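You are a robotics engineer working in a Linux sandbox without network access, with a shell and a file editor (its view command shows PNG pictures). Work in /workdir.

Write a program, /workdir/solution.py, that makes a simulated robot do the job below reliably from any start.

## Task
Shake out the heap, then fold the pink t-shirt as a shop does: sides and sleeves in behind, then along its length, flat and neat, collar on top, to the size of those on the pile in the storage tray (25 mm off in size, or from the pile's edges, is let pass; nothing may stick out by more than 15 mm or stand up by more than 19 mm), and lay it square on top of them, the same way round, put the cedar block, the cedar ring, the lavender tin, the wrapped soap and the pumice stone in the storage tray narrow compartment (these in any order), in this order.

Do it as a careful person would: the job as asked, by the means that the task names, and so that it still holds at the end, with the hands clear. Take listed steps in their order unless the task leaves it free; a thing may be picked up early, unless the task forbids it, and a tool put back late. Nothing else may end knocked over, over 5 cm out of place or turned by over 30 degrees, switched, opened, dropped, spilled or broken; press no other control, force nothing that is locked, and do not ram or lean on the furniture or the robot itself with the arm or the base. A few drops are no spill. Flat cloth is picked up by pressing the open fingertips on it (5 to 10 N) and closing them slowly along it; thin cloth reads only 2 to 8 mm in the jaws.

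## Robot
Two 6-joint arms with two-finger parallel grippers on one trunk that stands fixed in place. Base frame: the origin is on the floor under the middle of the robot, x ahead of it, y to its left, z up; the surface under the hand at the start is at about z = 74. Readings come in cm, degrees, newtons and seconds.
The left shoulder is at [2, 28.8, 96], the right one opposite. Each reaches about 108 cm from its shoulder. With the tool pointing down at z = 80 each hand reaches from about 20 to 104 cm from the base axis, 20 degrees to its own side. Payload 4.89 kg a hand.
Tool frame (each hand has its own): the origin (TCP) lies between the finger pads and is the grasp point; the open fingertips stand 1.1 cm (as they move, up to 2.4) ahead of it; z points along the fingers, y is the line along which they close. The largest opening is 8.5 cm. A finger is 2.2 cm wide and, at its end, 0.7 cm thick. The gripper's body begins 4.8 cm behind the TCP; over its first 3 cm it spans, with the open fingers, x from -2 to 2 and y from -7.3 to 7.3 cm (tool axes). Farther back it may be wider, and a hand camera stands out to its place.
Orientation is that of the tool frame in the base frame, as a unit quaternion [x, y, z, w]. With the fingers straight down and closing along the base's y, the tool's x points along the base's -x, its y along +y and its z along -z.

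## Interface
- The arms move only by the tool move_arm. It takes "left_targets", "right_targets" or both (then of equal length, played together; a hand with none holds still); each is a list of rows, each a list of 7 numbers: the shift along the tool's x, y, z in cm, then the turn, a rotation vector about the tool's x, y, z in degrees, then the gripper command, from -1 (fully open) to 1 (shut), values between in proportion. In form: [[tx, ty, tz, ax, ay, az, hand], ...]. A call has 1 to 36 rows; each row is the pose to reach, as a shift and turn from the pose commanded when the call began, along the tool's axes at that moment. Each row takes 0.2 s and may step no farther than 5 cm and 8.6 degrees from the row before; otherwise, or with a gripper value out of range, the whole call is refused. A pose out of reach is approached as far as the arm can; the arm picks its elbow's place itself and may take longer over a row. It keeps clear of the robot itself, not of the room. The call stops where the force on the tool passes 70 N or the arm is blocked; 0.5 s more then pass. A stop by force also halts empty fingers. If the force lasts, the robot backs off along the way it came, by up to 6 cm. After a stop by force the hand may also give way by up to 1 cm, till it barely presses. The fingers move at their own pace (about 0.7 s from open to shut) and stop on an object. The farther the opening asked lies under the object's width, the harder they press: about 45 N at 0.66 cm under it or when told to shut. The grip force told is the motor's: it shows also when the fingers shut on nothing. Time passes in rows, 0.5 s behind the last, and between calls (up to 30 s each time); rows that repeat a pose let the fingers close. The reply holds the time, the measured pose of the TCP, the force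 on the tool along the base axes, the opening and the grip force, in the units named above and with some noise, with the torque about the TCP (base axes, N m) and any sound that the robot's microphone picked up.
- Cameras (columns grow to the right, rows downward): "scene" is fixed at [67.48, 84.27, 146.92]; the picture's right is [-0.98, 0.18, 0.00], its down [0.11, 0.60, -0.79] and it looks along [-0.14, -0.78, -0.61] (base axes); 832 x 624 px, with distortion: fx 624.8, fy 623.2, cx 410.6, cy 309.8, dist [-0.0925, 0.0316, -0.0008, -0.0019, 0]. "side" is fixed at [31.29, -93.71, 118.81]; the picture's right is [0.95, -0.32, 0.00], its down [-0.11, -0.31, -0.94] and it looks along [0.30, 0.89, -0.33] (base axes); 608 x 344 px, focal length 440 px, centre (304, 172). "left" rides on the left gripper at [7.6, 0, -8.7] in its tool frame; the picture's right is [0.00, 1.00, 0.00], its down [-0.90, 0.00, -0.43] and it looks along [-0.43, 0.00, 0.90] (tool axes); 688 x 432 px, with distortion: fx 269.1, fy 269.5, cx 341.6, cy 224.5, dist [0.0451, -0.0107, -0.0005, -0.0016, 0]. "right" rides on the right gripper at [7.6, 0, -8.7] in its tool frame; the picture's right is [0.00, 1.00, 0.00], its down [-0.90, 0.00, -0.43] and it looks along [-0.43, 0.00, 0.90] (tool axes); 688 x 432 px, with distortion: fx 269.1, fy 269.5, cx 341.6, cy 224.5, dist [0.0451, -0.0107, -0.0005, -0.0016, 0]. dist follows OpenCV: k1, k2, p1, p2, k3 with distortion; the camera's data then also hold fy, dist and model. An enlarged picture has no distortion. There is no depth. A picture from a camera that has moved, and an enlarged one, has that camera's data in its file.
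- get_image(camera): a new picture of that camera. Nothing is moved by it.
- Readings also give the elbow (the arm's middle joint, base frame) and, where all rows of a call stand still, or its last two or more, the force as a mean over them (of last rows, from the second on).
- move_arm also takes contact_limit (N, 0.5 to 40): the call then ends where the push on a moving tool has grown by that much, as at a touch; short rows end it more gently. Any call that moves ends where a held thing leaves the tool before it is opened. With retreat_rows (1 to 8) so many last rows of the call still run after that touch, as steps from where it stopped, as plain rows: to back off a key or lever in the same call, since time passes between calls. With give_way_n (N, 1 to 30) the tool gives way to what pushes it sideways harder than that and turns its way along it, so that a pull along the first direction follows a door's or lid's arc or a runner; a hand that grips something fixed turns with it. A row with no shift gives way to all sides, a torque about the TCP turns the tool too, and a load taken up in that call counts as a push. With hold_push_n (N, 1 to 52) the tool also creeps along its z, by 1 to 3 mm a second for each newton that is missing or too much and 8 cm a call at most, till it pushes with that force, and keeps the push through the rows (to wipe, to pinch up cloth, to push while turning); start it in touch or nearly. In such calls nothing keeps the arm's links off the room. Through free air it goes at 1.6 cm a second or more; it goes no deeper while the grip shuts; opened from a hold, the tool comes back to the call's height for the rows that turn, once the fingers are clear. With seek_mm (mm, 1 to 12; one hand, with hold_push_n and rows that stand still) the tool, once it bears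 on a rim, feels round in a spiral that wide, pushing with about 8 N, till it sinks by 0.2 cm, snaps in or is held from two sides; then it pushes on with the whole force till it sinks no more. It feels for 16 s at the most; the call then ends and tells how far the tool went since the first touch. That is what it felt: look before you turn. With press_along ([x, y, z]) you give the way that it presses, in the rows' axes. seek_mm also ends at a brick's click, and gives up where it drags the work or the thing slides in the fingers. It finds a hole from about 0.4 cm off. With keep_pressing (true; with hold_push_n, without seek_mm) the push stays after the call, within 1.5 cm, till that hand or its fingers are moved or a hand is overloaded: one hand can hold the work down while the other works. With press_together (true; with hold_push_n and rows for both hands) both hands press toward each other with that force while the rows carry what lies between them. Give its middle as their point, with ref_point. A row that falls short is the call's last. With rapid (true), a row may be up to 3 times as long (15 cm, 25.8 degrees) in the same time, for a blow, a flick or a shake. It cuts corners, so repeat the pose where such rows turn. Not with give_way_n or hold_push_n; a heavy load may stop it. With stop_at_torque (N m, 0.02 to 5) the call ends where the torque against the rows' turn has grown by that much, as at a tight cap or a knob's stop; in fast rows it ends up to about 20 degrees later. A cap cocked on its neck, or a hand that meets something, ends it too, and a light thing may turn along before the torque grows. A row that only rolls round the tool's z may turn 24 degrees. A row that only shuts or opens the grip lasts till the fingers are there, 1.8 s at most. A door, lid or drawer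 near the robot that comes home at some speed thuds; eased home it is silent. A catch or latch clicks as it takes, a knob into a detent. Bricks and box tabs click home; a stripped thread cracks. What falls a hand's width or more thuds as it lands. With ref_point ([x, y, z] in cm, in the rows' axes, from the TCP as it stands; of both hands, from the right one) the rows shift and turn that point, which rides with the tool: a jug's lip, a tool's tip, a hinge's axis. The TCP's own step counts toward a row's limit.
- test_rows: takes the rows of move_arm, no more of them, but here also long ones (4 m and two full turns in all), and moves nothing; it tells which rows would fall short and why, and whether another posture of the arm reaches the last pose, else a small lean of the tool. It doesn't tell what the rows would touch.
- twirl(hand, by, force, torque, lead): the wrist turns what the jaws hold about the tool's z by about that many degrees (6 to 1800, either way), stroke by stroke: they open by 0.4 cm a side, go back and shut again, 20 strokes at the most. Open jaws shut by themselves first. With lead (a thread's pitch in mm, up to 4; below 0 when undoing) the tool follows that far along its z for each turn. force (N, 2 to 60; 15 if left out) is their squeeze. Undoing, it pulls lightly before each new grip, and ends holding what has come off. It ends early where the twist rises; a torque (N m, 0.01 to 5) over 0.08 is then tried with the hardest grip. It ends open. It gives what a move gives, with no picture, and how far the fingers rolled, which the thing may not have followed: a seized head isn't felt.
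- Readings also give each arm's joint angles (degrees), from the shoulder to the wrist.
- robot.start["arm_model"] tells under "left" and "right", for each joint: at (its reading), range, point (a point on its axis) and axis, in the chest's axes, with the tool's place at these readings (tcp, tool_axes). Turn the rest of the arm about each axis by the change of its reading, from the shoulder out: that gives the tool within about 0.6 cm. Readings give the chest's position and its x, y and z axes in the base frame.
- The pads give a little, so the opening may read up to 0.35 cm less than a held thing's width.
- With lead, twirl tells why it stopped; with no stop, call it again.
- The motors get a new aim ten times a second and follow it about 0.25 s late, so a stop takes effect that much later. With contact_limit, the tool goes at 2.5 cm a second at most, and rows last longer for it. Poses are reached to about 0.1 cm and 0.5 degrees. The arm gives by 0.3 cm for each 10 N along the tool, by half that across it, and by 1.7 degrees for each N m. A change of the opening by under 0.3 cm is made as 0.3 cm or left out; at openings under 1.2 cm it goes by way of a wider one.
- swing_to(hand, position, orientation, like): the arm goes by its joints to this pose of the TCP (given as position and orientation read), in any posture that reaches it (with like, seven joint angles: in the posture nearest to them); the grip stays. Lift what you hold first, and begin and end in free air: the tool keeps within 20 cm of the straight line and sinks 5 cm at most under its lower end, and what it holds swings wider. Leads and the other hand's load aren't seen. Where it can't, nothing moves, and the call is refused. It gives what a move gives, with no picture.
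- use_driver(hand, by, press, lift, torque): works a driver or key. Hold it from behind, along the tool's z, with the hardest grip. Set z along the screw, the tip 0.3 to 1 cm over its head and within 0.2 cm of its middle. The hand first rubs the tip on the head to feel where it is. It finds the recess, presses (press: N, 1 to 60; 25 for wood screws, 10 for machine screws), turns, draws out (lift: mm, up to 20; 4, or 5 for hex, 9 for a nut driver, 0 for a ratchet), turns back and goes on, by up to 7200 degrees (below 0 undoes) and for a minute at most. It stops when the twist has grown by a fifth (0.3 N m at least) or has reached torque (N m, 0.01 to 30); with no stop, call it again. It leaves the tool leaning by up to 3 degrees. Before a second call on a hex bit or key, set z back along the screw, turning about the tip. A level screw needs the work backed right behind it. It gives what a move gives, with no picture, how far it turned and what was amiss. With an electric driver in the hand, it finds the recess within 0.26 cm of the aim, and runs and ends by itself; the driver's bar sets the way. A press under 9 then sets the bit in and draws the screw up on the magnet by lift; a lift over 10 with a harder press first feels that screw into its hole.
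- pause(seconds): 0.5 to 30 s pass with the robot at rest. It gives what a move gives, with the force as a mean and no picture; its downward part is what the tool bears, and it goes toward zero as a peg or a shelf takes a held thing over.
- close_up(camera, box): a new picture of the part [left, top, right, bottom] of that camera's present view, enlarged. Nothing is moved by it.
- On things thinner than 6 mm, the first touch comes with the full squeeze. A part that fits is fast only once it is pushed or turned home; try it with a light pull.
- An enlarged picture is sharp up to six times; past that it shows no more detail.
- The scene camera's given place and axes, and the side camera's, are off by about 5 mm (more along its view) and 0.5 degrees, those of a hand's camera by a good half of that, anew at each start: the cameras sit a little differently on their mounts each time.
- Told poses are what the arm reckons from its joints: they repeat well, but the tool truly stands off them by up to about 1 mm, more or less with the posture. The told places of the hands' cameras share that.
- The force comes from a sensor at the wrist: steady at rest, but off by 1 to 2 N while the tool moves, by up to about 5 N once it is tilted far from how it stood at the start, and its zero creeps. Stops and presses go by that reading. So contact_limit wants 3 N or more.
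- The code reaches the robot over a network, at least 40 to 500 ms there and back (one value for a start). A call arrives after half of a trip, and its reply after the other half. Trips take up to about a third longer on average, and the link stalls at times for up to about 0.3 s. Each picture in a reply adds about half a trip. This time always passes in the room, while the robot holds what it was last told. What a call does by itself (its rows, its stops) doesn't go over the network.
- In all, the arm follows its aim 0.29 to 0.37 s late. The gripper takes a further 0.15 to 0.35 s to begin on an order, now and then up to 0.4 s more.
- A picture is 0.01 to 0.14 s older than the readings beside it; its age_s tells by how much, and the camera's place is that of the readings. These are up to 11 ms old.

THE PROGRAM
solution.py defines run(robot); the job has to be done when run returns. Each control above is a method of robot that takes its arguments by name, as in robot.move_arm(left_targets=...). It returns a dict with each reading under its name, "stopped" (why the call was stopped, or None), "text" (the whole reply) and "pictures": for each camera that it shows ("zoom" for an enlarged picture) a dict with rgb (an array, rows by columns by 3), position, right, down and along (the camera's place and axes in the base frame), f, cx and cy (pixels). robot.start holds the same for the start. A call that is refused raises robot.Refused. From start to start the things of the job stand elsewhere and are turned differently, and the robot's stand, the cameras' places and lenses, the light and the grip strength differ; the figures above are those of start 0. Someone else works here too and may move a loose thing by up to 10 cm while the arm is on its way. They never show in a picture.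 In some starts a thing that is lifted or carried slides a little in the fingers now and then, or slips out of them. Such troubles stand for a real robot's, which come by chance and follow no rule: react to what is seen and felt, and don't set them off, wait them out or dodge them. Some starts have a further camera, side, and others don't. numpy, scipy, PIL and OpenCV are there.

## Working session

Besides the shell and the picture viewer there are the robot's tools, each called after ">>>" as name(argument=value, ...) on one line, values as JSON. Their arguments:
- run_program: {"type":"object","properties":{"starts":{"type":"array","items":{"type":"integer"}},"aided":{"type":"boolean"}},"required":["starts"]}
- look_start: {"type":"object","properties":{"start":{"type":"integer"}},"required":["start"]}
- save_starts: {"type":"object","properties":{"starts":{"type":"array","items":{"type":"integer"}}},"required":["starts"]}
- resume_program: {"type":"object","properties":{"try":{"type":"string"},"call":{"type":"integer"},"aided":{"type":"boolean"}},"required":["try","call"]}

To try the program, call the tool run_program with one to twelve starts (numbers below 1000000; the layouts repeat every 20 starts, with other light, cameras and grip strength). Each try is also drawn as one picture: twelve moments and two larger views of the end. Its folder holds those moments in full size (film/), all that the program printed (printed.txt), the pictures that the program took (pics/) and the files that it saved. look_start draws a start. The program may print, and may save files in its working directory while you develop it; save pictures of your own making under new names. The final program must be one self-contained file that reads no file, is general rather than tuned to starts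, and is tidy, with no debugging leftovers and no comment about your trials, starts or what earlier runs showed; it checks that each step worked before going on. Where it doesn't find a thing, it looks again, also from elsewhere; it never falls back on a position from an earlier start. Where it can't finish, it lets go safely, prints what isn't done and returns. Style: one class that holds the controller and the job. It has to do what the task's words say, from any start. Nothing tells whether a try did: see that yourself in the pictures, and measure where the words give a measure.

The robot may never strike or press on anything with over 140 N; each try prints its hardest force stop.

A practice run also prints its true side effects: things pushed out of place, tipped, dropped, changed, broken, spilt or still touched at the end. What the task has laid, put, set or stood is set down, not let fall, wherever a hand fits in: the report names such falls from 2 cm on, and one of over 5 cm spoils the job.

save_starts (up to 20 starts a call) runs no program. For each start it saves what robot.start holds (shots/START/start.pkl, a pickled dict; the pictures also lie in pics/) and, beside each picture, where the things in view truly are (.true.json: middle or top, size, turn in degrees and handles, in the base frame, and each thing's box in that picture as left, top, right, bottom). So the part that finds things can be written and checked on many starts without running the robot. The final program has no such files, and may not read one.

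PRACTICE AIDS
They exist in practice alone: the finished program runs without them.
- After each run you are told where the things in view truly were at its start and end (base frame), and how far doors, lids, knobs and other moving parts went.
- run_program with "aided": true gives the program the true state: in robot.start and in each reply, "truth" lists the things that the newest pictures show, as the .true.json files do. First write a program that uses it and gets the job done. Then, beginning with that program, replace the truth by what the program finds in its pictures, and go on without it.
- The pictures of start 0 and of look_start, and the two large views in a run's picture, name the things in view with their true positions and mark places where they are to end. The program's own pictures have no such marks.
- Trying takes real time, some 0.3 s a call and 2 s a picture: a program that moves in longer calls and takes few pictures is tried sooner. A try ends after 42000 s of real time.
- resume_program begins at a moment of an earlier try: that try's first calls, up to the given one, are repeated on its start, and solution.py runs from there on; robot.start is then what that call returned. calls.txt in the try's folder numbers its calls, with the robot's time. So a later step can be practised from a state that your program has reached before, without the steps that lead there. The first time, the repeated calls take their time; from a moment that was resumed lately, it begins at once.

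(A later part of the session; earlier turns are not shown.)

```bash
cd /workdir; sed -n 330,700p dev/main.py
```

```text
        _, labels, stats, _ = cv2.connectedComponentsWithStats(mask)
        return [labels == 1 + i for i in np.argsort(-stats[1:, cv2.CC_STAT_AREA])[:12]]

    def box_around(self, points, around=0.0):
        """The place and size of the smallest rectangle round points, its yaw within 45 degrees of around."""
        centre, size, angle = cv2.minAreaRect(points.astype("f4"))
        yaw = self.wrap(angle, 90, around)
        return np.array([*centre, yaw]), np.array(size[::-1] if round((yaw - angle) / 90) % 2 else size)

    def long_edges(self, place, cloth):
        """Stations along a folded shirt, short of its ends, and at each its two edges across it."""
        local = self.to_local(place, cloth)
        stations = np.arange(local[:, 0].min() + 3, local[:, 0].max() - 7, 2.0)
        slices = [local[np.abs(local[:, 0] - station) < 0.5, 1] for station in stations]
        if len(stations) < 8 or min(map(len, slices)) == 0:
            raise RuntimeError("the folded shirt has lost its shape")
        return stations, {-1: np.array([s.min() for s in slices]), 1: np.array([s.max() for s in slices])}

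    def measure_fold(self, guess, cloth):
        """The place of the middle of a folded shirt, its yaw as that of guess, and its length and width."""
        stations, edges = self.long_edges(guess, cloth)
        slope, offset = np.polyfit(stations, (edges[1] + edges[-1]) / 2, 1)
        place = np.array([*self.to_world(guess, (0, offset)), guess[2] + np.degrees(np.arctan(slope))])
        along = self.to_local(place, cloth)[:, 0]
        place[:2] = self.to_world(place, ((along.min() + along.max()) / 2, 0))
        return place, np.array([np.ptp(along), np.median(edges[1] - edges[-1])])

    @staticmethod
    def outline(*lines):
        """Points on and beside lines that have the inside on their left, each with its distance outside."""
        marks = []
        for line in lines:
            for start, end in zip(np.array(line[:-1]), np.array(line[1:])):
                length = np.linalg.norm(end - start)
                outward = np.array([end[1] - start[1], start[0] - end[0]]) / length
                count = max(1, round(length / 2.5))
                for part in (np.arange(count) + 0.5) / count:
                    marks += [(*(start + (end - start) * part + outward * off), off) for off in (-1.0, 0.0, 1.0)]
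        return np.array(marks)

    def fit(self, mask, points, outline, guess, shift, turn):
        """The place near guess where an outline lies best on the mask's edge, and each mark's miss there."""
        origin, cell = points[0, 0], points[1, 0, 0] - points[0, 0, 0]
        outside, inside = (cv2.distanceTransform(m.astype("u1"), cv2.DIST_L2, 5) for m in (~mask, mask))
        distance = np.where(mask, 0.5 - inside, outside - 0.5) * cell

        def misses(place, offsets=0.0, order=1):
            cells = (self.to_world(place, outline[:, :2]) + offsets - origin) / cell
            return map_coordinates(distance, np.moveaxis(cells, -1, 0), order=order, mode="nearest") - outline[:, 2]

        steps = np.linspace(-shift, shift, 2 * int(np.ceil(shift / 1.5)) + 1)
        offsets = np.stack(np.meshgrid(steps, steps), -1).reshape(-1, 1, 2)
        trials = []
        for yaw in guess[2] + np.linspace(-turn, turn, 2 * int(np.ceil(turn / 4)) + 1):
            costs = np.minimum(np.abs(misses(np.array([*guess[:2], yaw]), offsets, 0)), 3.0).mean(1)
            trials.append((costs.min(), *(guess[:2] + offsets[costs.argmin(), 0]), yaw))
        start = np.array(min(trials)[1:])
        simplex = start + np.vstack([np.zeros(3), np.diag([1.0, 1.0, 2.0])])
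        best = minimize(lambda place: np.minimum(np.abs(misses(place)), 1.5).mean(), start, method="Nelder-Mead",
                        options={"initial_simplex": simplex, "xatol": 0.03, "fatol": 1e-3}).x
        return best, misses(best)

    @staticmethod
    def corners(size):
        return np.array([(-1, -1), (1, -1), (1, 1), (-1, 1), (-1, -1)]) * size / 2

    def relief(self, pictures, points, levels, window):
        """Heights from two pictures: at each point the level where they agree best, and how well they do."""
        def blur(image):
            return cv2.GaussianBlur(image.astype("f4"), (0, 0), window / 2)

        scores = []
        for z in levels:
            views = [self.tones([picture], points, z)[..., 2] for picture in pictures]
            both = np.isfinite(sum(views))
            seen = blur(both) + 1e-6
            first, second = (np.where(both, view - blur(np.where(both, view, 0)) / seen, 0) for view in views)
            scores.append(seen * blur(first * second) / np.sqrt(blur(first ** 2) * blur(second ** 2) + 1e-10))
        return np.asarray(levels)[np.argmax(scores, 0)], np.max(scores, 0)

    # ---------------------------------------------------------------- the table, the tray and the tub

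    def survey(self):
        """Find the table's edges, the pile with its tray, and the tub."""
        points, pictures = self.grid((5, 125), (-100, 85), 0.5), []
        for left, right, x in ((52, -42, 55), (32, -56, 55), (60, -28, 62)):
            self.travel(left=self.pose("left", (x, left), TABLE + 56), right=self.pose("right", (x, right), TABLE + 56))
            pictures += [self.photo(hand) for hand in SIDE]
            if len(pictures) > 2 and self.read_survey(pictures, points):
                break
        else:
            raise RuntimeError("the table and the pile in its tray are not found")
        top = self.find_pile()
        along = self.to_local(self.pile, top)[:, 0]
        if np.sum(along > along.max() - 2) > 2 * np.sum(along < along.min() + 2):
            raise RuntimeError("the pile's collar, its narrow end, faces the robot: the arms cannot lay a shirt so")

    def read_survey(self, pictures, points):
        tops = self.patches(self.coloured(self.tones(pictures, points, TABLE), "wood"), smooth=5, close=1)
        if not tops:
            return False
        top = points[tops[0]]
        self.near, self.far = np.percentile(top[top[:, 1] > 0, 0], [0.3, 99.7])
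        self.left_edge = np.percentile(top[:, 1], 99.9)
        over_table = (points[..., 0] > self.near) & (points[..., 0] < self.far) & (points[..., 1] < self.left_edge)
        for patch in self.patches(self.coloured(self.tones(pictures, points, PILE_TOP), "pink") & over_table):
            place, size = self.box_around(points[patch])
            if 800 < size.prod() < 1500 and patch.sum() * 0.25 > 0.83 * size.prod():
                self.pile = place
                break
        else:
            return False
        beside_tray = over_table & (points[..., 1] > self.pile[1] + 38)
        pale = self.patches(self.coloured(self.tones(pictures, points, TUB_RIM), "pale") & beside_tray, smooth=15)
        if pale and pale[0].sum() * 0.25 > 0.5 * np.prod(TUB_SIZE):
            self.tub = np.array([*points[pale[0]].mean(0), 90.0])
        return True

    def top_shirt(self, picture, points, z):
        """The mask of the uppermost shirt in the tray, without the pink shadows round it."""
        tones = self.tones([picture], points, z)
        inner = self.within(self.pile, (20, 16), points) & self.coloured(tones, "pink")
        if not inner.any():
            return None
        red, _, light = np.median(tones[inner], 0)
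        same = (tones[..., 2] > light - 0.45) & self.coloured(tones, "pinkish")
        same &= (tones[..., 0] > 0.65 * red) | ((tones[..., 2] > light) & (tones[..., 0] > 0.35 * red))
        same = cv2.morphologyEx(same.astype("u1"), cv2.MORPH_OPEN, cv2.getStructuringElement(cv2.MORPH_ELLIPSE, (7, 7)))
        return next((patch for patch in self.patches(same) if patch[inner].mean() > 0.8), None)

    def tray_views(self):
        """Pictures of the tray from above, from one height after another, each with a grid round the tray."""
        for height in (56, 62, 50):
            self.travel(right=self.camera_over("right", self.pile[:2] + [0, 2], height, back=9.5))
            points = self.grid(self.pile[0] + np.array([-36, 36]), self.pile[1] + np.array([-32, 40]), 0.2)
            yield self.photo("right"), points

    def read_tray(self, picture, points):
        tones = self.tones([picture], points, TRAY_RIM)
        guess = np.array([*self.to_world(self.pile, (0, 4.3)), self.pile[2]])
        not_wood = self.coloured(tones, "pale") | self.within(guess, TRAY_SIZE, points, -3.5)
        rim = self.outline(self.corners(TRAY_SIZE))
        tray, misses = self.fit(self.patches(not_wood, smooth=1)[0], points, rim, guess, 4, 4)
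        found = np.mean(np.abs(misses) < 0.8) > 0.5 and abs(picture["position"][:2] - self.pile[:2]).max() < 6
        if found:
            self.tray = tray
        return found

    def find_pile(self):
        """Measure the pile and its tray; gives the points of the pile's top."""
        for picture, points in self.tray_views():
            top = self.top_shirt(picture, points, PILE_TOP - 1)
            if top is not None:
                self.pile, self.pile_size = self.measure_fold(self.pile, points[top])
                if self.read_tray(picture, points):
                    return points[top]
        raise RuntimeError("the pile and its tray are not found")

    def find_tub(self):
        for height in (50, 58, 44):
            self.travel(left=self.camera_over("left", (min(self.tub[0] - 6, 70.0), self.tub[1]), height, 0.0, back=5))
            if self.read_tub(self.photo("left")):
                return
        raise RuntimeError("the clothes tub is not found")

    def read_tub(self, picture):
        """Fit the outline that the tub's rim and foot make together, where it stands out against the table."""
        eye = picture["position"]
        shrink = (eye[2] - TUB_RIM) / (eye[2] - TABLE)

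        def on_table(spots, margin):
            x, y = np.moveaxis(eye[:2] + (spots - eye[:2]) / shrink, -1, 0)
            seen = self.project(picture, spots, TUB_RIM)[2]
            return seen & (x < self.far - margin) & (y < self.left_edge - margin) & (y > self.tray_edge + 2 + margin)

        points = self.grid(self.tub[0] + np.array([-34, 34]), self.tub[1] + np.array([-34, 34]))
        pale = self.coloured(self.tones([picture], points, TUB_RIM), "pale") & on_table(points, -1.0)
        for patch in self.patches(pale, smooth=15, close=11)[:1]:
            fits = []
            for yaw in range(0, 180, 30):
                tub = np.array([*points[patch].mean(0), yaw])
                for shift, turn in ((6, 16), (1.5, 4)):
                    rim = self.to_world(tub, self.corners(TUB_SIZE))
                    both = self.to_local(tub, np.vstack([rim, eye[:2] + (rim - eye[:2]) * shrink]))
                    hull = cv2.convexHull(both.astype("f4"))[:, 0]
                    marks = self.outline([*hull, hull[0]])
                    marks = marks[on_table(self.to_world(tub, marks[:, :2]), 0.5)]
                    if len(marks) == 0:
                        return False
                    tub, misses = self.fit(patch, points, marks, tub, shift, turn)
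                fits.append((np.sum(np.abs(misses) < 0.7) - np.sum(np.abs(misses) > 0.7), *tub))
            self.tub = np.array(max(fits)[1:])
            return max(fits)[0] > 25
        return False

    def move_tub(self, goal):
        """Carry the tub to a place by the middle of a long side of its rim, just clear of the table."""
        rim = (TUB_SIZE[0] / 2 - 0.2, 0.0)
        for _ in range(4):
            self.find_tub()
            if np.linalg.norm(self.tub[:2] - goal[:2]) < 2.0 and abs(self.wrap(self.tub[2] - goal[2], 180)) < 6:
                return
            start = np.array([*self.tub[:2], self.wrap(self.tub[2], 180, 125)])
            end = np.array([*goal[:2], self.wrap(goal[2], 180, 125)])
            inner, outer = sorted((start, end), key=lambda place: place[0])
            round_heap = np.array([max(inner[0], outer[0] - 8), inner[1], outer[2]])

            def at(place, z):
                return self.pose("left", self.to_world(place, rim), z, place[2] - 90, level=True)

            grasp = TUB_RIM - 5.0
            self.move({"left": at(start, TUB_RIM + 6), "open": {"left": 5.0}, "pace": SWIFT},
                      {"left": at(start, TUB_RIM + 1)})
            try:
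                self.move({"left": at(start, grasp)}, contact_limit=12)
                self.move({"open": {"left": SHUT}})
                self.holding.add("left")
                self.move({"left": at(start, grasp + 2.5), "pace": 1.0},
                          *({"left": at(place, grasp + 2.5), "pace": 2.5} for place in (round_heap, end)),
                          {"left": at(end, grasp + 0.1), "pace": 0.6})
                self.tub = end
            except RuntimeError as trouble:
                print("moving the tub:", trouble)
            self.holding.clear()
            self.move({"open": {"left": 5.0}}, {"left": self.raised("left", 14), "pace": 3.0}, may_stop=True)
        raise RuntimeError("the clothes tub could not be moved")

    def clear_tub(self):
        """Stand the tub along the far edge of the table, out of the way of the shirt and its sleeves."""
        if self.tub is not None:
            self.find_tub()
            self.tub_home = self.tub.copy()
            self.move_tub(np.array([self.far - TUB_SIZE[0] / 2 - 0.5, self.middle - 14, 180.0]))

    def return_tub(self):
        """Stand the tub where it stood, unless the shirt lies there."""
        if self.tub_home is None:
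            return
        if "the t-shirt" in self.undone:
            mask, points, _ = self.view_cloth()
            if self.within(self.tub_home, TUB_SIZE, points[mask], 2.0).any():
                raise RuntimeError("the shirt lies where the clothes tub stood")
        self.travel(right=self.rest("right"))
        self.move_tub(self.tub_home)

    # ---------------------------------------------------------------- handling cloth

    def cloth_in(self, pictures, z=TABLE + 0.4):
        """The shirt's mask over the free table, and the grid that it lies on."""
        points = self.grid((self.near - 8, self.far), (self.tray_edge - 14, self.left_edge + 8))
        tones = self.tones(pictures, points, z)
        free = (points[..., 0] > self.near + 0.5) & (points[..., 1] < self.left_edge - 0.5)
        free &= ~self.within(self.tray, TRAY_SIZE, points, 2.0)
        if self.tub is not None:
            free &= ~self.within(self.tub, TUB_SIZE, points, 7.0)
        pink = self.coloured(tones, "pink") & ~self.within(self.pile, self.pile_size, points, 4.0)
        for patch in self.patches(pink | (self.coloured(tones, "pinkish") & free), smooth=5):
            if pink[patch].mean() > 0.3 and patch.sum() > 500:
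                return patch, points
        return None, points

    def view_cloth(self):
        """Look down on the free table with both hands; gives the shirt's mask, its grid and the pictures."""
        for x, height in ((self.near + 30, 54), (self.near + 22, 60), (self.near + 40, 50)):
            self.travel(**{hand: self.camera_over(hand, (x, self.middle + 27 * SIDE[hand]), height) for hand in SIDE})
            pictures = {hand: self.photo(hand) for hand in SIDE}
            mask, points = self.cloth_in(pictures.values())
            if mask is not None:
                return mask, points, pictures
        raise RuntimeError("the shirt is not found on the table")

    def has_room(self, points):
        """Which points lie where a hand can press on the table."""
        room = (points[..., 0] > self.near + 3) & (points[..., 1] < self.left_edge - 2)
        room &= ~self.within(self.tray, TRAY_SIZE, points, 4.0)
        return room if self.tub is None else room & ~self.within(self.tub, TUB_SIZE, points, 6.5)

    def inset(self, mask, points, spot, margin=2.2):
        """The point nearest to spot that lies well on the cloth, with room for a hand."""
        good = self.has_room(points) & (cv2.distanceTransform(mask.astype("u1"), cv2.DIST_L2, 5) * 0.25 > margin)
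        if not good.any():
            raise RuntimeError("there is no room to pinch the shirt")
        return points[good][np.linalg.norm(points[good] - spot, axis=1).argmin()]

    def touch(self, hand, xy, yaw, z=TABLE):
        return self.pose(hand, xy, z, yaw, level=True)

    def pinch(self, poses, opening, thickness=0.1, shut=None):
        """Press the open fingertips on the cloth and shut them along it, until each hand has this much of it.

        With shut, the hands go on to those poses while the fingers close; a wider grip then widens only that way."""
        def above(height, where=poses):
            return {hand: self.pose(hand, where[hand][:2], where[hand][2] + height, where[hand][3], where[hand][4:],
                                    level=True) for hand in hands}

        def gape(width):
            return {"open": dict.fromkeys(hands, width)}

        hands, shut = list(poses), shut or poses
        self.move({**above(11), **gape(opening), "pace": SWIFT}, above(2.5),
                  {**above(0.5 - self.drawn_in(opening)), "pace": 1.0})
        for wider in (max(opening, 7.0), max(opening, 8.0), None):
            self.move({"rows": 3}, {**above(0.6, shut), **gape(1.2 + thickness), "rows": 10}, hold_push_n=9)
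            self.move(gape(SHUT))
            self.holding |= {hand for hand in hands if self.width(hand) >= 0.1}
            hands = [hand for hand in hands if self.width(hand) < thickness]
            if not hands or not wider:
                break
            self.holding -= set(hands)
            again = {hand: poses[hand] + (shut[hand] - poses[hand]) * (wider - opening) / (opening - 1)
                     for hand in hands}
            self.move({**gape(3.0), **above(1.0, shut)}, {**above(3.5, shut), **gape(wider)},
                      {**above(3.0, again), "rows": 4}, {**above(0.5 - self.drawn_in(wider), again), "pace": 1.0})
        if not self.holding.issuperset(hands):
            raise RuntimeError("the fingers did not catch the cloth")

    def pinch_line(self, hem, shoulder):
        """Pinch both layers at a spot on the hem and one on a shoulder, across the line between them."""
        turn = self.bearing(shoulder - hem) - 90
        self.pinch({hand: self.touch(hand, spot, INWARD[hand] + turn)
                    for hand, spot in (("left", shoulder), ("right", hem))}, 6.0, TWO_LAYERS)

    def pinch_edge(self, at, opening, thickness, outside=0.7):
        """Hold the cloth down with one finger of each hand, and sweep its edge up against that with the other.

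        at(depth, lean) gives the poses so far inside the edge, leaning inward. Gives how deep the grip is."""
        tilt, depth = np.degrees(thickness / opening), opening - outside
        self.pinch(at(depth - opening / 2, 0.8 * tilt), opening, max(TWO_LAYERS, 0.62 * thickness),
                   at(depth - 0.5, 2 * tilt))
        return depth

    def release(self, hands, opening=4.0):
        """Open the fingers and draw them back off the cloth."""
        self.holding -= set(hands)
        back = {hand: self.shifted(self.now(hand), -5 * self.axes(self.now(hand))[:, 2]) for hand in hands}
        legs = [{hand: self.pose(hand, pose[:2], max(pose[2], least), pose[3], pose[4:] * (1, lean))
                 for hand, pose in back.items()} for least, lean in ((TABLE, 0.6), (TABLE + 18, 0.0))]
        self.move({"open": dict.fromkeys(hands, opening)}, {**legs[0], "pace": 2.5}, legs[1])

    def let_go(self):
        """After a trouble: set down what is still held, over the free table, and lift the hands."""
        held = [hand for hand in SIDE if self.opening[hand] == SHUT and self.width(hand) >= 0.1]
        self.holding.clear()
        legs = [{"open": {hand: max(self.opening[hand], 4.0) for hand in SIDE if hand not in held}},
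                {hand: self.raised(hand, max(0.0, TABLE + 25 - self.now(hand)[2])) for hand in SIDE}]
        for height in (60, 10) if held else ():
            spots = {hand: (self.near + 28, self.middle + 16 * SIDE[hand] * (len(held) - 1)) for hand in held}
            legs.append({hand: self.pose(hand, spots[hand], TABLE + height) if hand in held else self.rest(hand)
                         for hand in SIDE})
        self.move(*legs, may_stop=True)
        if held:
            self.move({"open": dict.fromkeys(held, OPEN)}, {hand: self.raised(hand, 15) for hand in held},
                      may_stop=True)

    def shake(self, poses):
        """Legs that shake what hangs from these poses."""
        low = {hand: self.shifted(pose, (0, 0, -9)) for hand, pose in poses.items()}
        return [{**pose, "pace": 10.0} for pose in (low, poses, low, poses)] + [{"rows": 2}]

    @staticmethod
    def tip_of(cloth, remoteness):
        """The spot to pinch just inside the most remote tip of the cloth, and the way that this tip points."""
        tip = cloth[remoteness > remoteness.max() - 0.4].mean(0)
        way = tip - cloth[np.linalg.norm(cloth - tip, axis=1) < 7].mean(0)
        way /= max(np.linalg.norm(way), 1e-6)
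        return tip - 2.5 * way, way

    # ---------------------------------------------------------------- shaking out

    def grab_heap(self, centre):
        """Take the top fold of the heap; gives the hand that has it."""
```

```bash
cd /workdir; sed -n 700,1060p dev/main.py
```

```text
        """Take the top fold of the heap; gives the hand that has it."""
        hand = "right" if centre[1] < 28 else "left"
        pictures = []
        for side in (-4.5, 4.5):
            self.travel(**{hand: self.camera_over(hand, centre + [side, 3 * SIDE[hand]], 48, back=9.5),
                           OTHER[hand]: self.rest(OTHER[hand])})
            pictures.append(self.photo(hand))
        top, height = self.heap_top(pictures, centre)
        if height < TABLE + 5.5:
            self.pinch({hand: self.touch(hand, top, INWARD[hand], max(TABLE, height - 1.5))}, 6.0)
            return hand
        self.move({hand: self.pose(hand, top, height + 4), "open": {hand: 5.0}, "pace": SWIFT},
                  {hand: self.pose(hand, top, height - 4.5), "pace": 3.0}, {"open": {hand: SHUT}})
        self.holding.add(hand)
        return hand

    def grab_tip(self, mask, points):
        """Take the tip of a spread shirt that lies nearest to the robot; gives the hand that has it."""
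        cloth = points[mask]
        spot, way = self.tip_of(cloth, np.linalg.norm(cloth - cloth.mean(0) - (30, 0), axis=1))
        self.travel(right=self.rest("right"))
        self.pinch_tip("left", self.inset(mask, points, spot, 1.2), way)
        return "left"

    def pinch_tip(self, hand, spot, way):
        yaw = INWARD[hand] + np.clip(self.wrap(self.bearing(way) - INWARD[hand], 180), -65, 65)
        self.pinch({hand: self.touch(hand, spot, yaw)}, 6.0)

    def heap_top(self, pictures, centre):
        points = self.grid(centre[0] + np.array([-14, 14]), centre[1] + np.array([-14, 14]))
        heights, scores = self.relief(pictures, points, np.arange(TABLE, TABLE + 20, 0.5), 6)
        sure = (scores > 0.6) & ~self.within(self.pile, self.pile_size, points, 2.0)
        cloth = np.all([self.coloured(self.tones([picture], points, heights), "pinkish") for picture in pictures], 0)
        if self.tub is not None:
            cloth &= ~self.within(self.tub, TUB_SIZE, points, 2.0)
        heights = cv2.medianBlur((4 * (heights - TABLE) * (sure & cloth)).astype("u1"), 15) / 4
        merit = cv2.GaussianBlur(heights + 3.0 * cloth, (0, 0), 8)
        best = np.unravel_index(merit.argmax(), merit.shape)
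        if not cloth[best]:
            raise RuntimeError("the top of the heap is not found")
        return points[best], TABLE + heights[best]

    def take_lowest(self, hand, bunched=False):
        """Let the shirt hang from a hand, drag its lowest tip out on the table, and pinch that with the other.

        Bunched, as it comes out of the heap, it hangs shorter and is shaken first."""
        other = OTHER[hand]
        if hand == "left":
            start, way = np.array([max(self.near + 22, 44), self.tray_edge + 9]), self.heading(90)
        else:
            start = np.array([max(self.near + 9, 32), min(self.middle + 6, 26)])
            way = self.heading(self.bearing([self.near + 50, self.tray_edge - 8] - start))
        if other in self.holding:
            self.holding.remove(other)
            back = self.now(other)[:2] + 0.25 * (self.now(hand) - self.now(other))[:2]
            self.move({hand: self.raised(hand, 10), other: self.pose(other, back, TABLE + 28), "pace": 6.0},
                      {hand: self.raised(hand, 20), "open": {other: OPEN}, "rows": 3})
        for top, low, length in [(64, 15, 52), (50, 6, 50)] if bunched else [(78, 44, 63), (72, 24, 60)]:
            high, end = {hand: self.pose(hand, start, TABLE + top)}, start + length * way
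            self.move({hand: self.raised(hand, 18), other: self.rest(other), "pace": SWIFT}, {**high, "pace": 7.0},
                      *(self.shake(high) if bunched else [{"rows": 3}]))
            self.move({hand: self.pose(hand, start + 0.45 * length * way, TABLE + low + 7), "pace": 6.0},
                      {hand: self.pose(hand, end, TABLE + low), "pace": 5.0,
                       other: self.camera_over(other, end - 44 * way, 48, self.bearing(way))}, {})
            mask, points = self.cloth_in([self.photo(other)])
            cloth = points[mask] if mask is not None else np.empty((0, 2))
            cloth = cloth[(end - cloth) @ way > 16]
            if np.sum(self.has_room(cloth)) > 400:
                spot, way = self.tip_of(cloth, np.linalg.norm(cloth - end, axis=1))
                self.pinch_tip(other, self.inset(mask, points, spot, 1.2), way)
                return other
        raise RuntimeError("the shirt did not trail out on the table")

    def apart(self, x, span, height, lean=0.0, y=None, yaws=INWARD):
        """Poses this far apart along y, by default such that the shirt just clears the tray."""
        y = max(self.middle - 1, self.tray_edge + 35.8) if y is None else y
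        return {hand: self.pose(hand, (x, y + span / 2 * SIDE[hand]), TABLE + height, yaws[hand], (lean, 0.0))
                for hand in SIDE}

    def stretch(self, most):
        """Draw the hands apart until the cloth between them is taut; gives how far apart to carry it."""
        self.move({**{hand: self.shifted(self.now(hand), (0, most / 2 * SIDE[hand], 0)) for hand in SIDE},
                   "pace": 0.5}, contact_limit=3.5, may_stop=True)
        return self.now("left")[1] - self.now("right")[1] - 1.0

    def lay_diagonal(self):
        """Hold the shirt out between a hem corner and the opposite sleeve, and lay it down away from the robot."""
        start, end = max(self.near - 1, 21), max(self.near + 52, 72)
        self.move({hand: self.raised(hand, 8) for hand in SIDE}, {**self.apart(start + 12, 60, 52), "pace": 6.0})
        span = min(self.stretch(16), self.left_edge - self.tray_edge - 7)

        def at(x, height):
            return self.apart(x, span, height, y=self.middle + 1)

        self.move(at(start + 12, 58), *self.shake(at(start + 12, 58)), at(start, 48), at(start + 3, 40),
                  at(end - 6, 6), {**at(end, 1.5), "pace": 3.0})
        self.release(SIDE)

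    def shake_by_shoulders(self, spots):
        """Shake the shirt by its shoulders and lay its hem down; then the right hand takes the far hem corner."""
        across = spots["left"] - spots["right"]
        half, slant = np.linalg.norm(across) / 2 + 0.3, 25.0
        start = np.array([*(spots["right"] + across / 2), self.wrap(self.bearing(across), 360, 90)])
        end = np.array([self.near + 26.0, self.tray_edge + 10.0, slant])
        yaws = {"left": min(start[2] - 10, 105), "right": np.clip(start[2] + 10, 110, 155)}
        leans = {"left": np.interp(spots["left"][0], (55, 80), (0, 16)),  # keep the right wrist off the left arm
                 "right": np.interp(spots["right"][1], (10, 35), (0, 20))}

        def at(centre, height, ahead=0.0):
            centre, z = centre + [*ahead * self.heading(slant + 77), 0], TABLE + height
            left, right = self.to_world(centre, [(half, 0), (-half, 0)])
            return {"left": self.pose("left", left, z, min(centre[2], 105), (np.interp(left[0], (62, 80), (0, 20)), 0)),
                    "right": self.pose("right", right, z, yaws["right"] + centre[2] - start[2], (-9, 17))}

        self.pinch({hand: self.pose(hand, spots[hand], TABLE, yaw, leans[hand] * self.heading(yaw), level=True)
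                    for hand, yaw in yaws.items()}, 5.2)
        self.move({**{hand: self.raised(hand, 16) for hand in SIDE}, "pace": 5.0},
                  *({**at(start + (end - start) * part, 16 + 60 * np.sqrt(part)), "pace": SWIFT}
                    for part in np.linspace(0.1, 1, 10)), *self.shake(at(end, 76)), {"rows": 2})
        self.move(at(end, 63, 3), at(end, 52, 15), at(end, 37, 31), {"rows": 1})
        self.holding.remove("right")
        corner = self.to_world(end, (HEM_CORNER[1], 3))
        clear = self.shifted(self.now("right"), (0, -10, 12))
        self.move({"open": {"right": OPEN}}, {"right": clear, "left": at(end, 30, 38)["left"]},
                  {"right": self.camera_over("right", corner - [4, 8], 48), "pace": SWIFT}, {})
        mask, points = self.cloth_in([self.photo("right")])
        if mask is None:
            raise RuntimeError("the hem is not found")
        spot, _ = self.tip_of(points[mask], points[mask] @ self.heading(slant - 45))
        if np.linalg.norm(spot - corner) > 18:
            raise RuntimeError("the hem did not hang free")
        spot = self.inset(mask, points, spot + self.heading(slant + 135))
        self.pinch({"right": self.touch("right", spot, slant + 90)}, 6.0, TWO_LAYERS)

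    def lay_flat(self, left_yaw=INWARD["left"]):
        """Let the shirt hang from one side, held at hem and shoulder, and lay it down toward the robot."""
        span = 50.0

        def at(x, height, slack=0.0):
            poses = self.apart(max(self.near + x, 26), span - slack, height, yaws={**INWARD, "left": left_yaw})
            poses["right"][0] -= np.interp(x, (53, 57), (0, 4.3))  # the hem comes down short of the tub
            return poses

        self.move({**{hand: self.raised(hand, 20) for hand in SIDE}, "pace": 6.0}, {**at(53, 68), "pace": 6.0},
                  {"rows": 2})
        span = self.stretch(15)
        self.move(at(53, 68, 4), *self.shake(at(53, 68, 4)), at(62, 64), {"rows": 2}, at(57, 47), at(34, 26),
                  at(11, 6), {**at(5, 1.5), "pace": 3.0})
        self.release(SIDE)

    @staticmethod
    def shoulder_line(across):
        return np.interp(across, (COLLAR[-1][1], SHOULDER[1]), (COLLAR[-1][0], SHOULDER[0]))

    def collar_to(self, across):
        """The outline from the nape to this far out on a shoulder, and the same leading in on the other side."""
        half = COLLAR + [(self.shoulder_line(across), across)]
        return half, [(along, -out) for along, out in half[:0:-1]]

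    def fit_part(self, mask, points, lines, side, anchor, guess, shift, turn):
        """Fit lines of the shirt's outline, mirrored where side is -1, whose point anchor lies near guess.

        Gives the place of the shirt as these lines tell it (the middle of its hem), and the mean miss."""
        marks = self.outline(*(((np.array(line) - anchor) * (1, side))[::side] for line in lines))
        place, misses = self.fit(mask, points, marks, np.array(guess), shift, turn)
        place[:2] = self.to_world(place, np.multiply(anchor, (-1, -side)))
        return place, np.minimum(np.abs(misses), 3).mean()

    def fit_collar(self, mask, points, nape, yaw, across=12.0):
        half, other_half = self.collar_to(across)
        return self.fit_part(mask, points, [other_half + half], 1, NAPE, (*nape, yaw), 7.5, 16)

    def free_shoulders(self, mask, points):
        """If the shirt lies folded on its diagonal with both shoulders free: where each hand is to pinch one."""
        cloth, line = points[mask], self.collar_to(18.0)[1] + COLLAR + SLEEVE
        guess = (np.percentile(cloth[:, 0], 1), cloth[:, 1].mean(), 135.0)
        place, miss = self.fit_part(mask, points, [line], 1, SHOULDER, guess, 18, 28)
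        place, collar_miss = self.fit_collar(mask, points, self.to_world(place, NAPE), place[2], 16.0)
        local = self.to_local(place, cloth)
        sleeves = local[local[:, 0] > 46, 1]
        if miss > 1.1 or collar_miss > 0.4 or min(sleeves.max(initial=0), -sleeves.min(initial=0)) < 28:
            return None
        spots = {hand: self.to_world(place, (self.shoulder_line(16.5) - 2.0, -16.5 * SIDE[hand])) for hand in SIDE}
        return {hand: self.inset(mask, points, spots[hand], 1.5) for hand in SIDE}

    def match_spread(self, mask, points):
        """Places of a shirt whose hem is toward the tray, as its whole far side and as its collar tell it, or None."""
        cloth, area = points[mask], mask.sum() / 16
        top = cloth[cloth[:, 1] > cloth[:, 1].max() - 3].mean(0)
        line = self.collar_to(12.0)[1] + self.collar_to(19.0)[0]
        whole, miss = self.fit_part(mask, points, [line, SIDE_AND_HEM], -1, NAPE, (*top, 92.0), 12, 16)
        flat = miss < 0.65 and area > 2300
        napes = [self.to_world(whole, (NAPE[0], 2.0))] if flat else [top - (nearer, 0) for nearer in (0, 7, 14, 21)]
        collar, miss = min((self.fit_part(mask, points, [line], -1, NAPE, (*nape, 94.0), 4.5, 8) for nape in napes),
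                           key=lambda match: match[1])
        if flat:
            return whole, collar if miss < 0.45 else whole
        return None, collar if miss < np.interp(area, (2300, 2600), (0.35, 0.55), left=0.0) else None

    def far_line(self, mask, points, whole, collar, across):
        """The spots on the hem and on the shoulder at this distance from the centre line, on the far side."""
        def along(place):
            local = self.to_local(place, points[mask])
            return local[np.abs(local[:, 1] + 13.0) < 0.5, 0]

        slope = self.shoulder_line(13.0) - self.shoulder_line(across)
        shoulder = self.to_world(collar, (along(collar).max(initial=NAPE[0] - 8) - slope - 2.6, -across))
        if whole is None:
            hem = self.tip_of(points[mask], points[mask] @ self.heading(collar[2] - 135))[0]
        else:
            hem = self.to_world(whole, (along(whole).min(initial=8) + 2.6, -across))
        return self.inset(mask, points, hem), self.inset(mask, points, shoulder)

    def neckband(self, picture, place):
        """How plainly both edges of the deep front neckband show near the nape of a shirt at this place."""
        rings = self.grid((-1.2, 3.5), (-1.0, 5.4), 0.1)
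        arcs = (rings[..., :1] + (7.7, 6.5)) * np.moveaxis(self.heading(180 + 10 * rings[..., 1]), 0, -1)
        scores = []
        for shift in self.grid((-0.2, 3.1), (-1.6, 1.7), 0.4).reshape(-1, 2):
            light = self.tones([picture], self.to_world(place, arcs + shift + NAPE), TABLE + 0.4)[..., 2]
            sectors = cv2.resize(np.nan_to_num(light), (4, len(light)), interpolation=cv2.INTER_AREA)
            dips = (sectors[:-14] + sectors[14:]) / 2 - sectors[7:-7]
            scores.append(np.sort([*dips[3:8].max(0), *dips[25:31].max(0)])[1])
        return max(scores)

    def shake_out(self):
        """Bring the shirt to lie flat and face up, its hem toward the tray; gives the ends of its far fold line."""
        turns, other_face = 0, FRONT
        while self.readings["clock"] < PATIENCE:
            mask, points, pictures = self.view_cloth()
            whole, collar = self.match_spread(mask, points)
            if whole is not None:
                line = self.far_line(mask, points, whole, collar, (self.size[1] + LOOP) / 2)
                face = max(self.neckband(pictures["left"], place) for place in (whole, collar))
                if face > min(other_face, FRONT):
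                    return line
                other_face = face
                self.fold_first_side(*line)  # this turns it over, and the flap falls out when it hangs again
                continue
            other_face = FRONT
            line = None if collar is None else self.far_line(mask, points, None, collar, 16.5)
            if line and turns < 3 and 50 < np.linalg.norm(line[0] - line[1]) < 67:
                turns += 1
                self.pinch_line(*line)
                self.lay_flat()
            elif shoulders := self.free_shoulders(mask, points):
                self.shake_by_shoulders(shoulders)
                self.lay_flat(left_yaw=0.0)
            elif mask.sum() / 16 < 800:
                turns = 0
                self.unravel(self.take_lowest(self.grab_heap(points[mask].mean(0)), bunched=True), 2)
            else:
                turns = 0
                self.unravel(self.grab_tip(mask, points), 1 if mask.sum() / 16 > 1300 else 3)
        raise RuntimeError("the shirt does not come to lie flat")

    def unravel(self, hand, times):
        """Take the lowest tip so many times, to get to two tips that lie opposite, and lay the shirt out by them."""
        for _ in range(times):
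            hand = self.take_lowest(hand)
        self.lay_diagonal()

    # ---------------------------------------------------------------- folding

    def fold_first_side(self, hem, shoulder):
        """Let the shirt hang from its far fold line, and lay it down toward the robot: face down, the flap on top."""
        end, slack = self.near + 9.5, np.linalg.norm(hem - shoulder)

        def at(x, height, lean=0.0, span=slack + 3.2):
            return self.apart(end + x, span, height, lean, y=max(self.middle - 1, self.tray_edge + 36.6))

        self.pinch_line(hem, shoulder)
        self.move({**{hand: self.raised(hand, 22) for hand in SIDE}, "pace": 6.0},
                  {**at(46, 56, 0, slack), "pace": 6.0}, {**at(50, 53), "pace": 2.5}, {"rows": 2})
        self.move({**at(45, 47), "pace": 3.0}, at(38, 35), at(8, 7.5, 20), {**at(3, 3, 20), "pace": 2.0},
                  {**at(0, 1.2, 20), "pace": GENTLE}, at(0, 1.2, 20, slack))
        self.release(SIDE, 3.0)

    def fold_second_side(self, place, mask, points):
        """Carry the far hem corner and the far sleeve over onto the back, to leave a strip as wide as the pile."""
        stations, edges = self.long_edges(place, points[mask])
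        slope, offset = np.polyfit(stations, edges[1], 1)
        if np.abs(edges[1] - offset - slope * stations).max() > 2:
            raise RuntimeError("the first side did not fold in cleanly")
        fold = np.array([*self.to_world(place, (0, offset - self.size[1])), place[2] + np.degrees(slope)])
        out, local = self.heading(fold[2] - 90), self.to_local(fold, points[mask])
        hem = local[np.abs(local[:, 1] + 3) < 1, 0].min()
        corner = local[np.abs(local[:, 0] - hem - 2.6) < 0.5, 1].min()
        tip = self.to_world(fold, (hem + SLEEVE[2][0], self.size[1] / 2 - SLEEVE[2][1]))
        by_sleeve, miss = self.fit_part(mask, points, [SLEEVE], -1, SLEEVE[2], (*tip, fold[2]), 6, 20)
        if miss > 0.7 or abs(by_sleeve[2] - fold[2]) > 19 or not 4 < -corner < 15:
            raise RuntimeError("the second side does not lie flat")
        rims = {"left": self.to_world(by_sleeve, (53.3, -33.8)), "right": self.to_world(fold, (hem + 2.4, corner))}
        yaws = {hand: INWARD[hand] + self.bearing(out) for hand in SIDE}
        depth = self.pinch_edge(lambda inside, lean: {
            hand: self.pose(hand, rims[hand] - out * inside, TABLE + 0.1, yaws[hand], -out * lean, level=True)
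            for hand in SIDE}, 4.6, TWO_LAYERS)

        def at(part, rise, lean, pull=0.7):
            """Poses at this part of each hand's own way from the fold line, and this part of it in height."""
            poses = {}
            for hand, rim in rims.items():
                flap = (rim - fold[:2]) @ out - depth
                spot = rim - out * (depth + flap * (1 - part) + LOOP * min(part, 0)) + (0, pull * SIDE[hand])
                poses[hand] = self.pose(hand, spot, TABLE + 1.5 + flap * rise, yaws[hand], out * lean)
            return poses

        self.move({**at(0.7, 0.4, 0), "pace": 2.5}, {**at(0.0, 0.7, 15), "pace": 2.5},
                  {**at(-0.7, 0.3, 30), "pace": 2.5}, {**at(-1.0, 0.0, 35), "pace": GENTLE}, at(-1.0, 0.0, 35, 0.0))
        self.release(SIDE, 3.0)
        cuff = self.to_world(by_sleeve, np.multiply(SLEEVE[2:], (1, -1)))
        self.uncurl_cuff(*(cuff - np.outer(2 * (cuff - fold[:2]) @ out - LOOP, out)))

    def uncurl_cuff(self, tip, corner):
        """Pin the folded-in sleeve with one finger, and with the other sweep out the cuff that the grip has curled."""
        yaw, tilt = self.bearing(corner - tip), 9.0
        way = self.heading(yaw - 90)

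        def at(opening, height):
            spot = 0.6 * tip + 0.4 * corner + (opening / 2 - 6.5) * way
            z = TABLE + height + opening / 2 * np.radians(tilt) - self.drawn_in(opening)
            return {"left": self.pose("left", spot, z, self.wrap(yaw, 180, -90), tilt * way, level=True),
                    "open": {"left": opening}}

        self.move({**at(1.4, 9), "pace": SWIFT}, at(1.4, 3), {**at(1.4, 0.9), "pace": 1.0})
        self.move({"rows": 3}, *(at(opening, 0.9) for opening in np.linspace(2.1, 8.2, 10)), {}, hold_push_n=5)
        self.move({"left": self.raised("left", 5), "pace": 2.5}, {"left": self.raised("left", 14)})

    def abreast(self, place, along, half, z, lean=0.0, level=False):
        """Poses side by side, this far along from a place, with the jaws along it and the fingers leaning that way."""
        centre, across = self.to_world(place, (along, 0)), self.heading(place[2] - 90)
        x, y = centre + across * half
        aside = np.clip(0.9 * (-y - 20) + 1.5 * (38 - x) + 0.25 * max(lean * across[1] * -1, 0), 0, 28)
        apart = {"left": (-aside - 12 * across[0], -aside / 3), "right": (0, 0)}  # keeps the arms off each other
        return {hand: self.pose(hand, centre + across * half * SIDE[hand], z, place[2] - 90,
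                                lean * self.heading(place[2]) + apart[hand], level) for hand in SIDE}

    def end_of(self, place, cloth, end):
        """The place of the middle of a folded shirt's hem (end -1) or shoulder line (1), and half a grip's span."""
        local = self.to_local(place, cloth) * (end, 1)
        across = local[np.abs(local[:, 0].max() - 5 - local[:, 0]) < 0.7, 1]
        middle, half = (across.min() + across.max()) / 2, min(np.ptp(across) / 2 - 2.9, 11.6)
        left, right = (end * local[np.abs(local[:, 1] - middle - side) < 0.5, 0].max() for side in (half, -half))
        skew = np.clip(np.degrees((right - left) / (2 * half)), -6, 6) if end < 0 else 0.0
        return np.array([*self.to_world(place, ((left + right) / 2, middle)), place[2] + skew]), half

    def measure_folded(self, guess, length):
        """Look at the folded shirt; gives its place, its size, its mask and its grid."""
        mask, points, _ = self.view_cloth()
        place, size = self.measure_fold(guess, points[mask])
        _, edges = self.long_edges(place, points[mask])
        if np.abs(edges[1] - edges[-1] - self.size[1]).max() > 5 or abs(size[0] - length) > 6:
            raise RuntimeError("the shirt did not fold to the pile's size")
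        return place, size, mask, points

    def fold_hem(self, strip, size, mask, points):
        """Draw the strip to where both hands reach its collar end, and carry its hem over onto the shoulders."""
        hem, half = self.end_of(strip, points[mask], -1)
        top, _ = self.end_of(strip, points[mask], 1)
        top[:2] = self.to_world(top, (size[0] / 2 - self.to_local(strip, top)[0], 0))
        nape = self.to_world(top, (NAPE[0] - COLLAR[2][0], 0))
```

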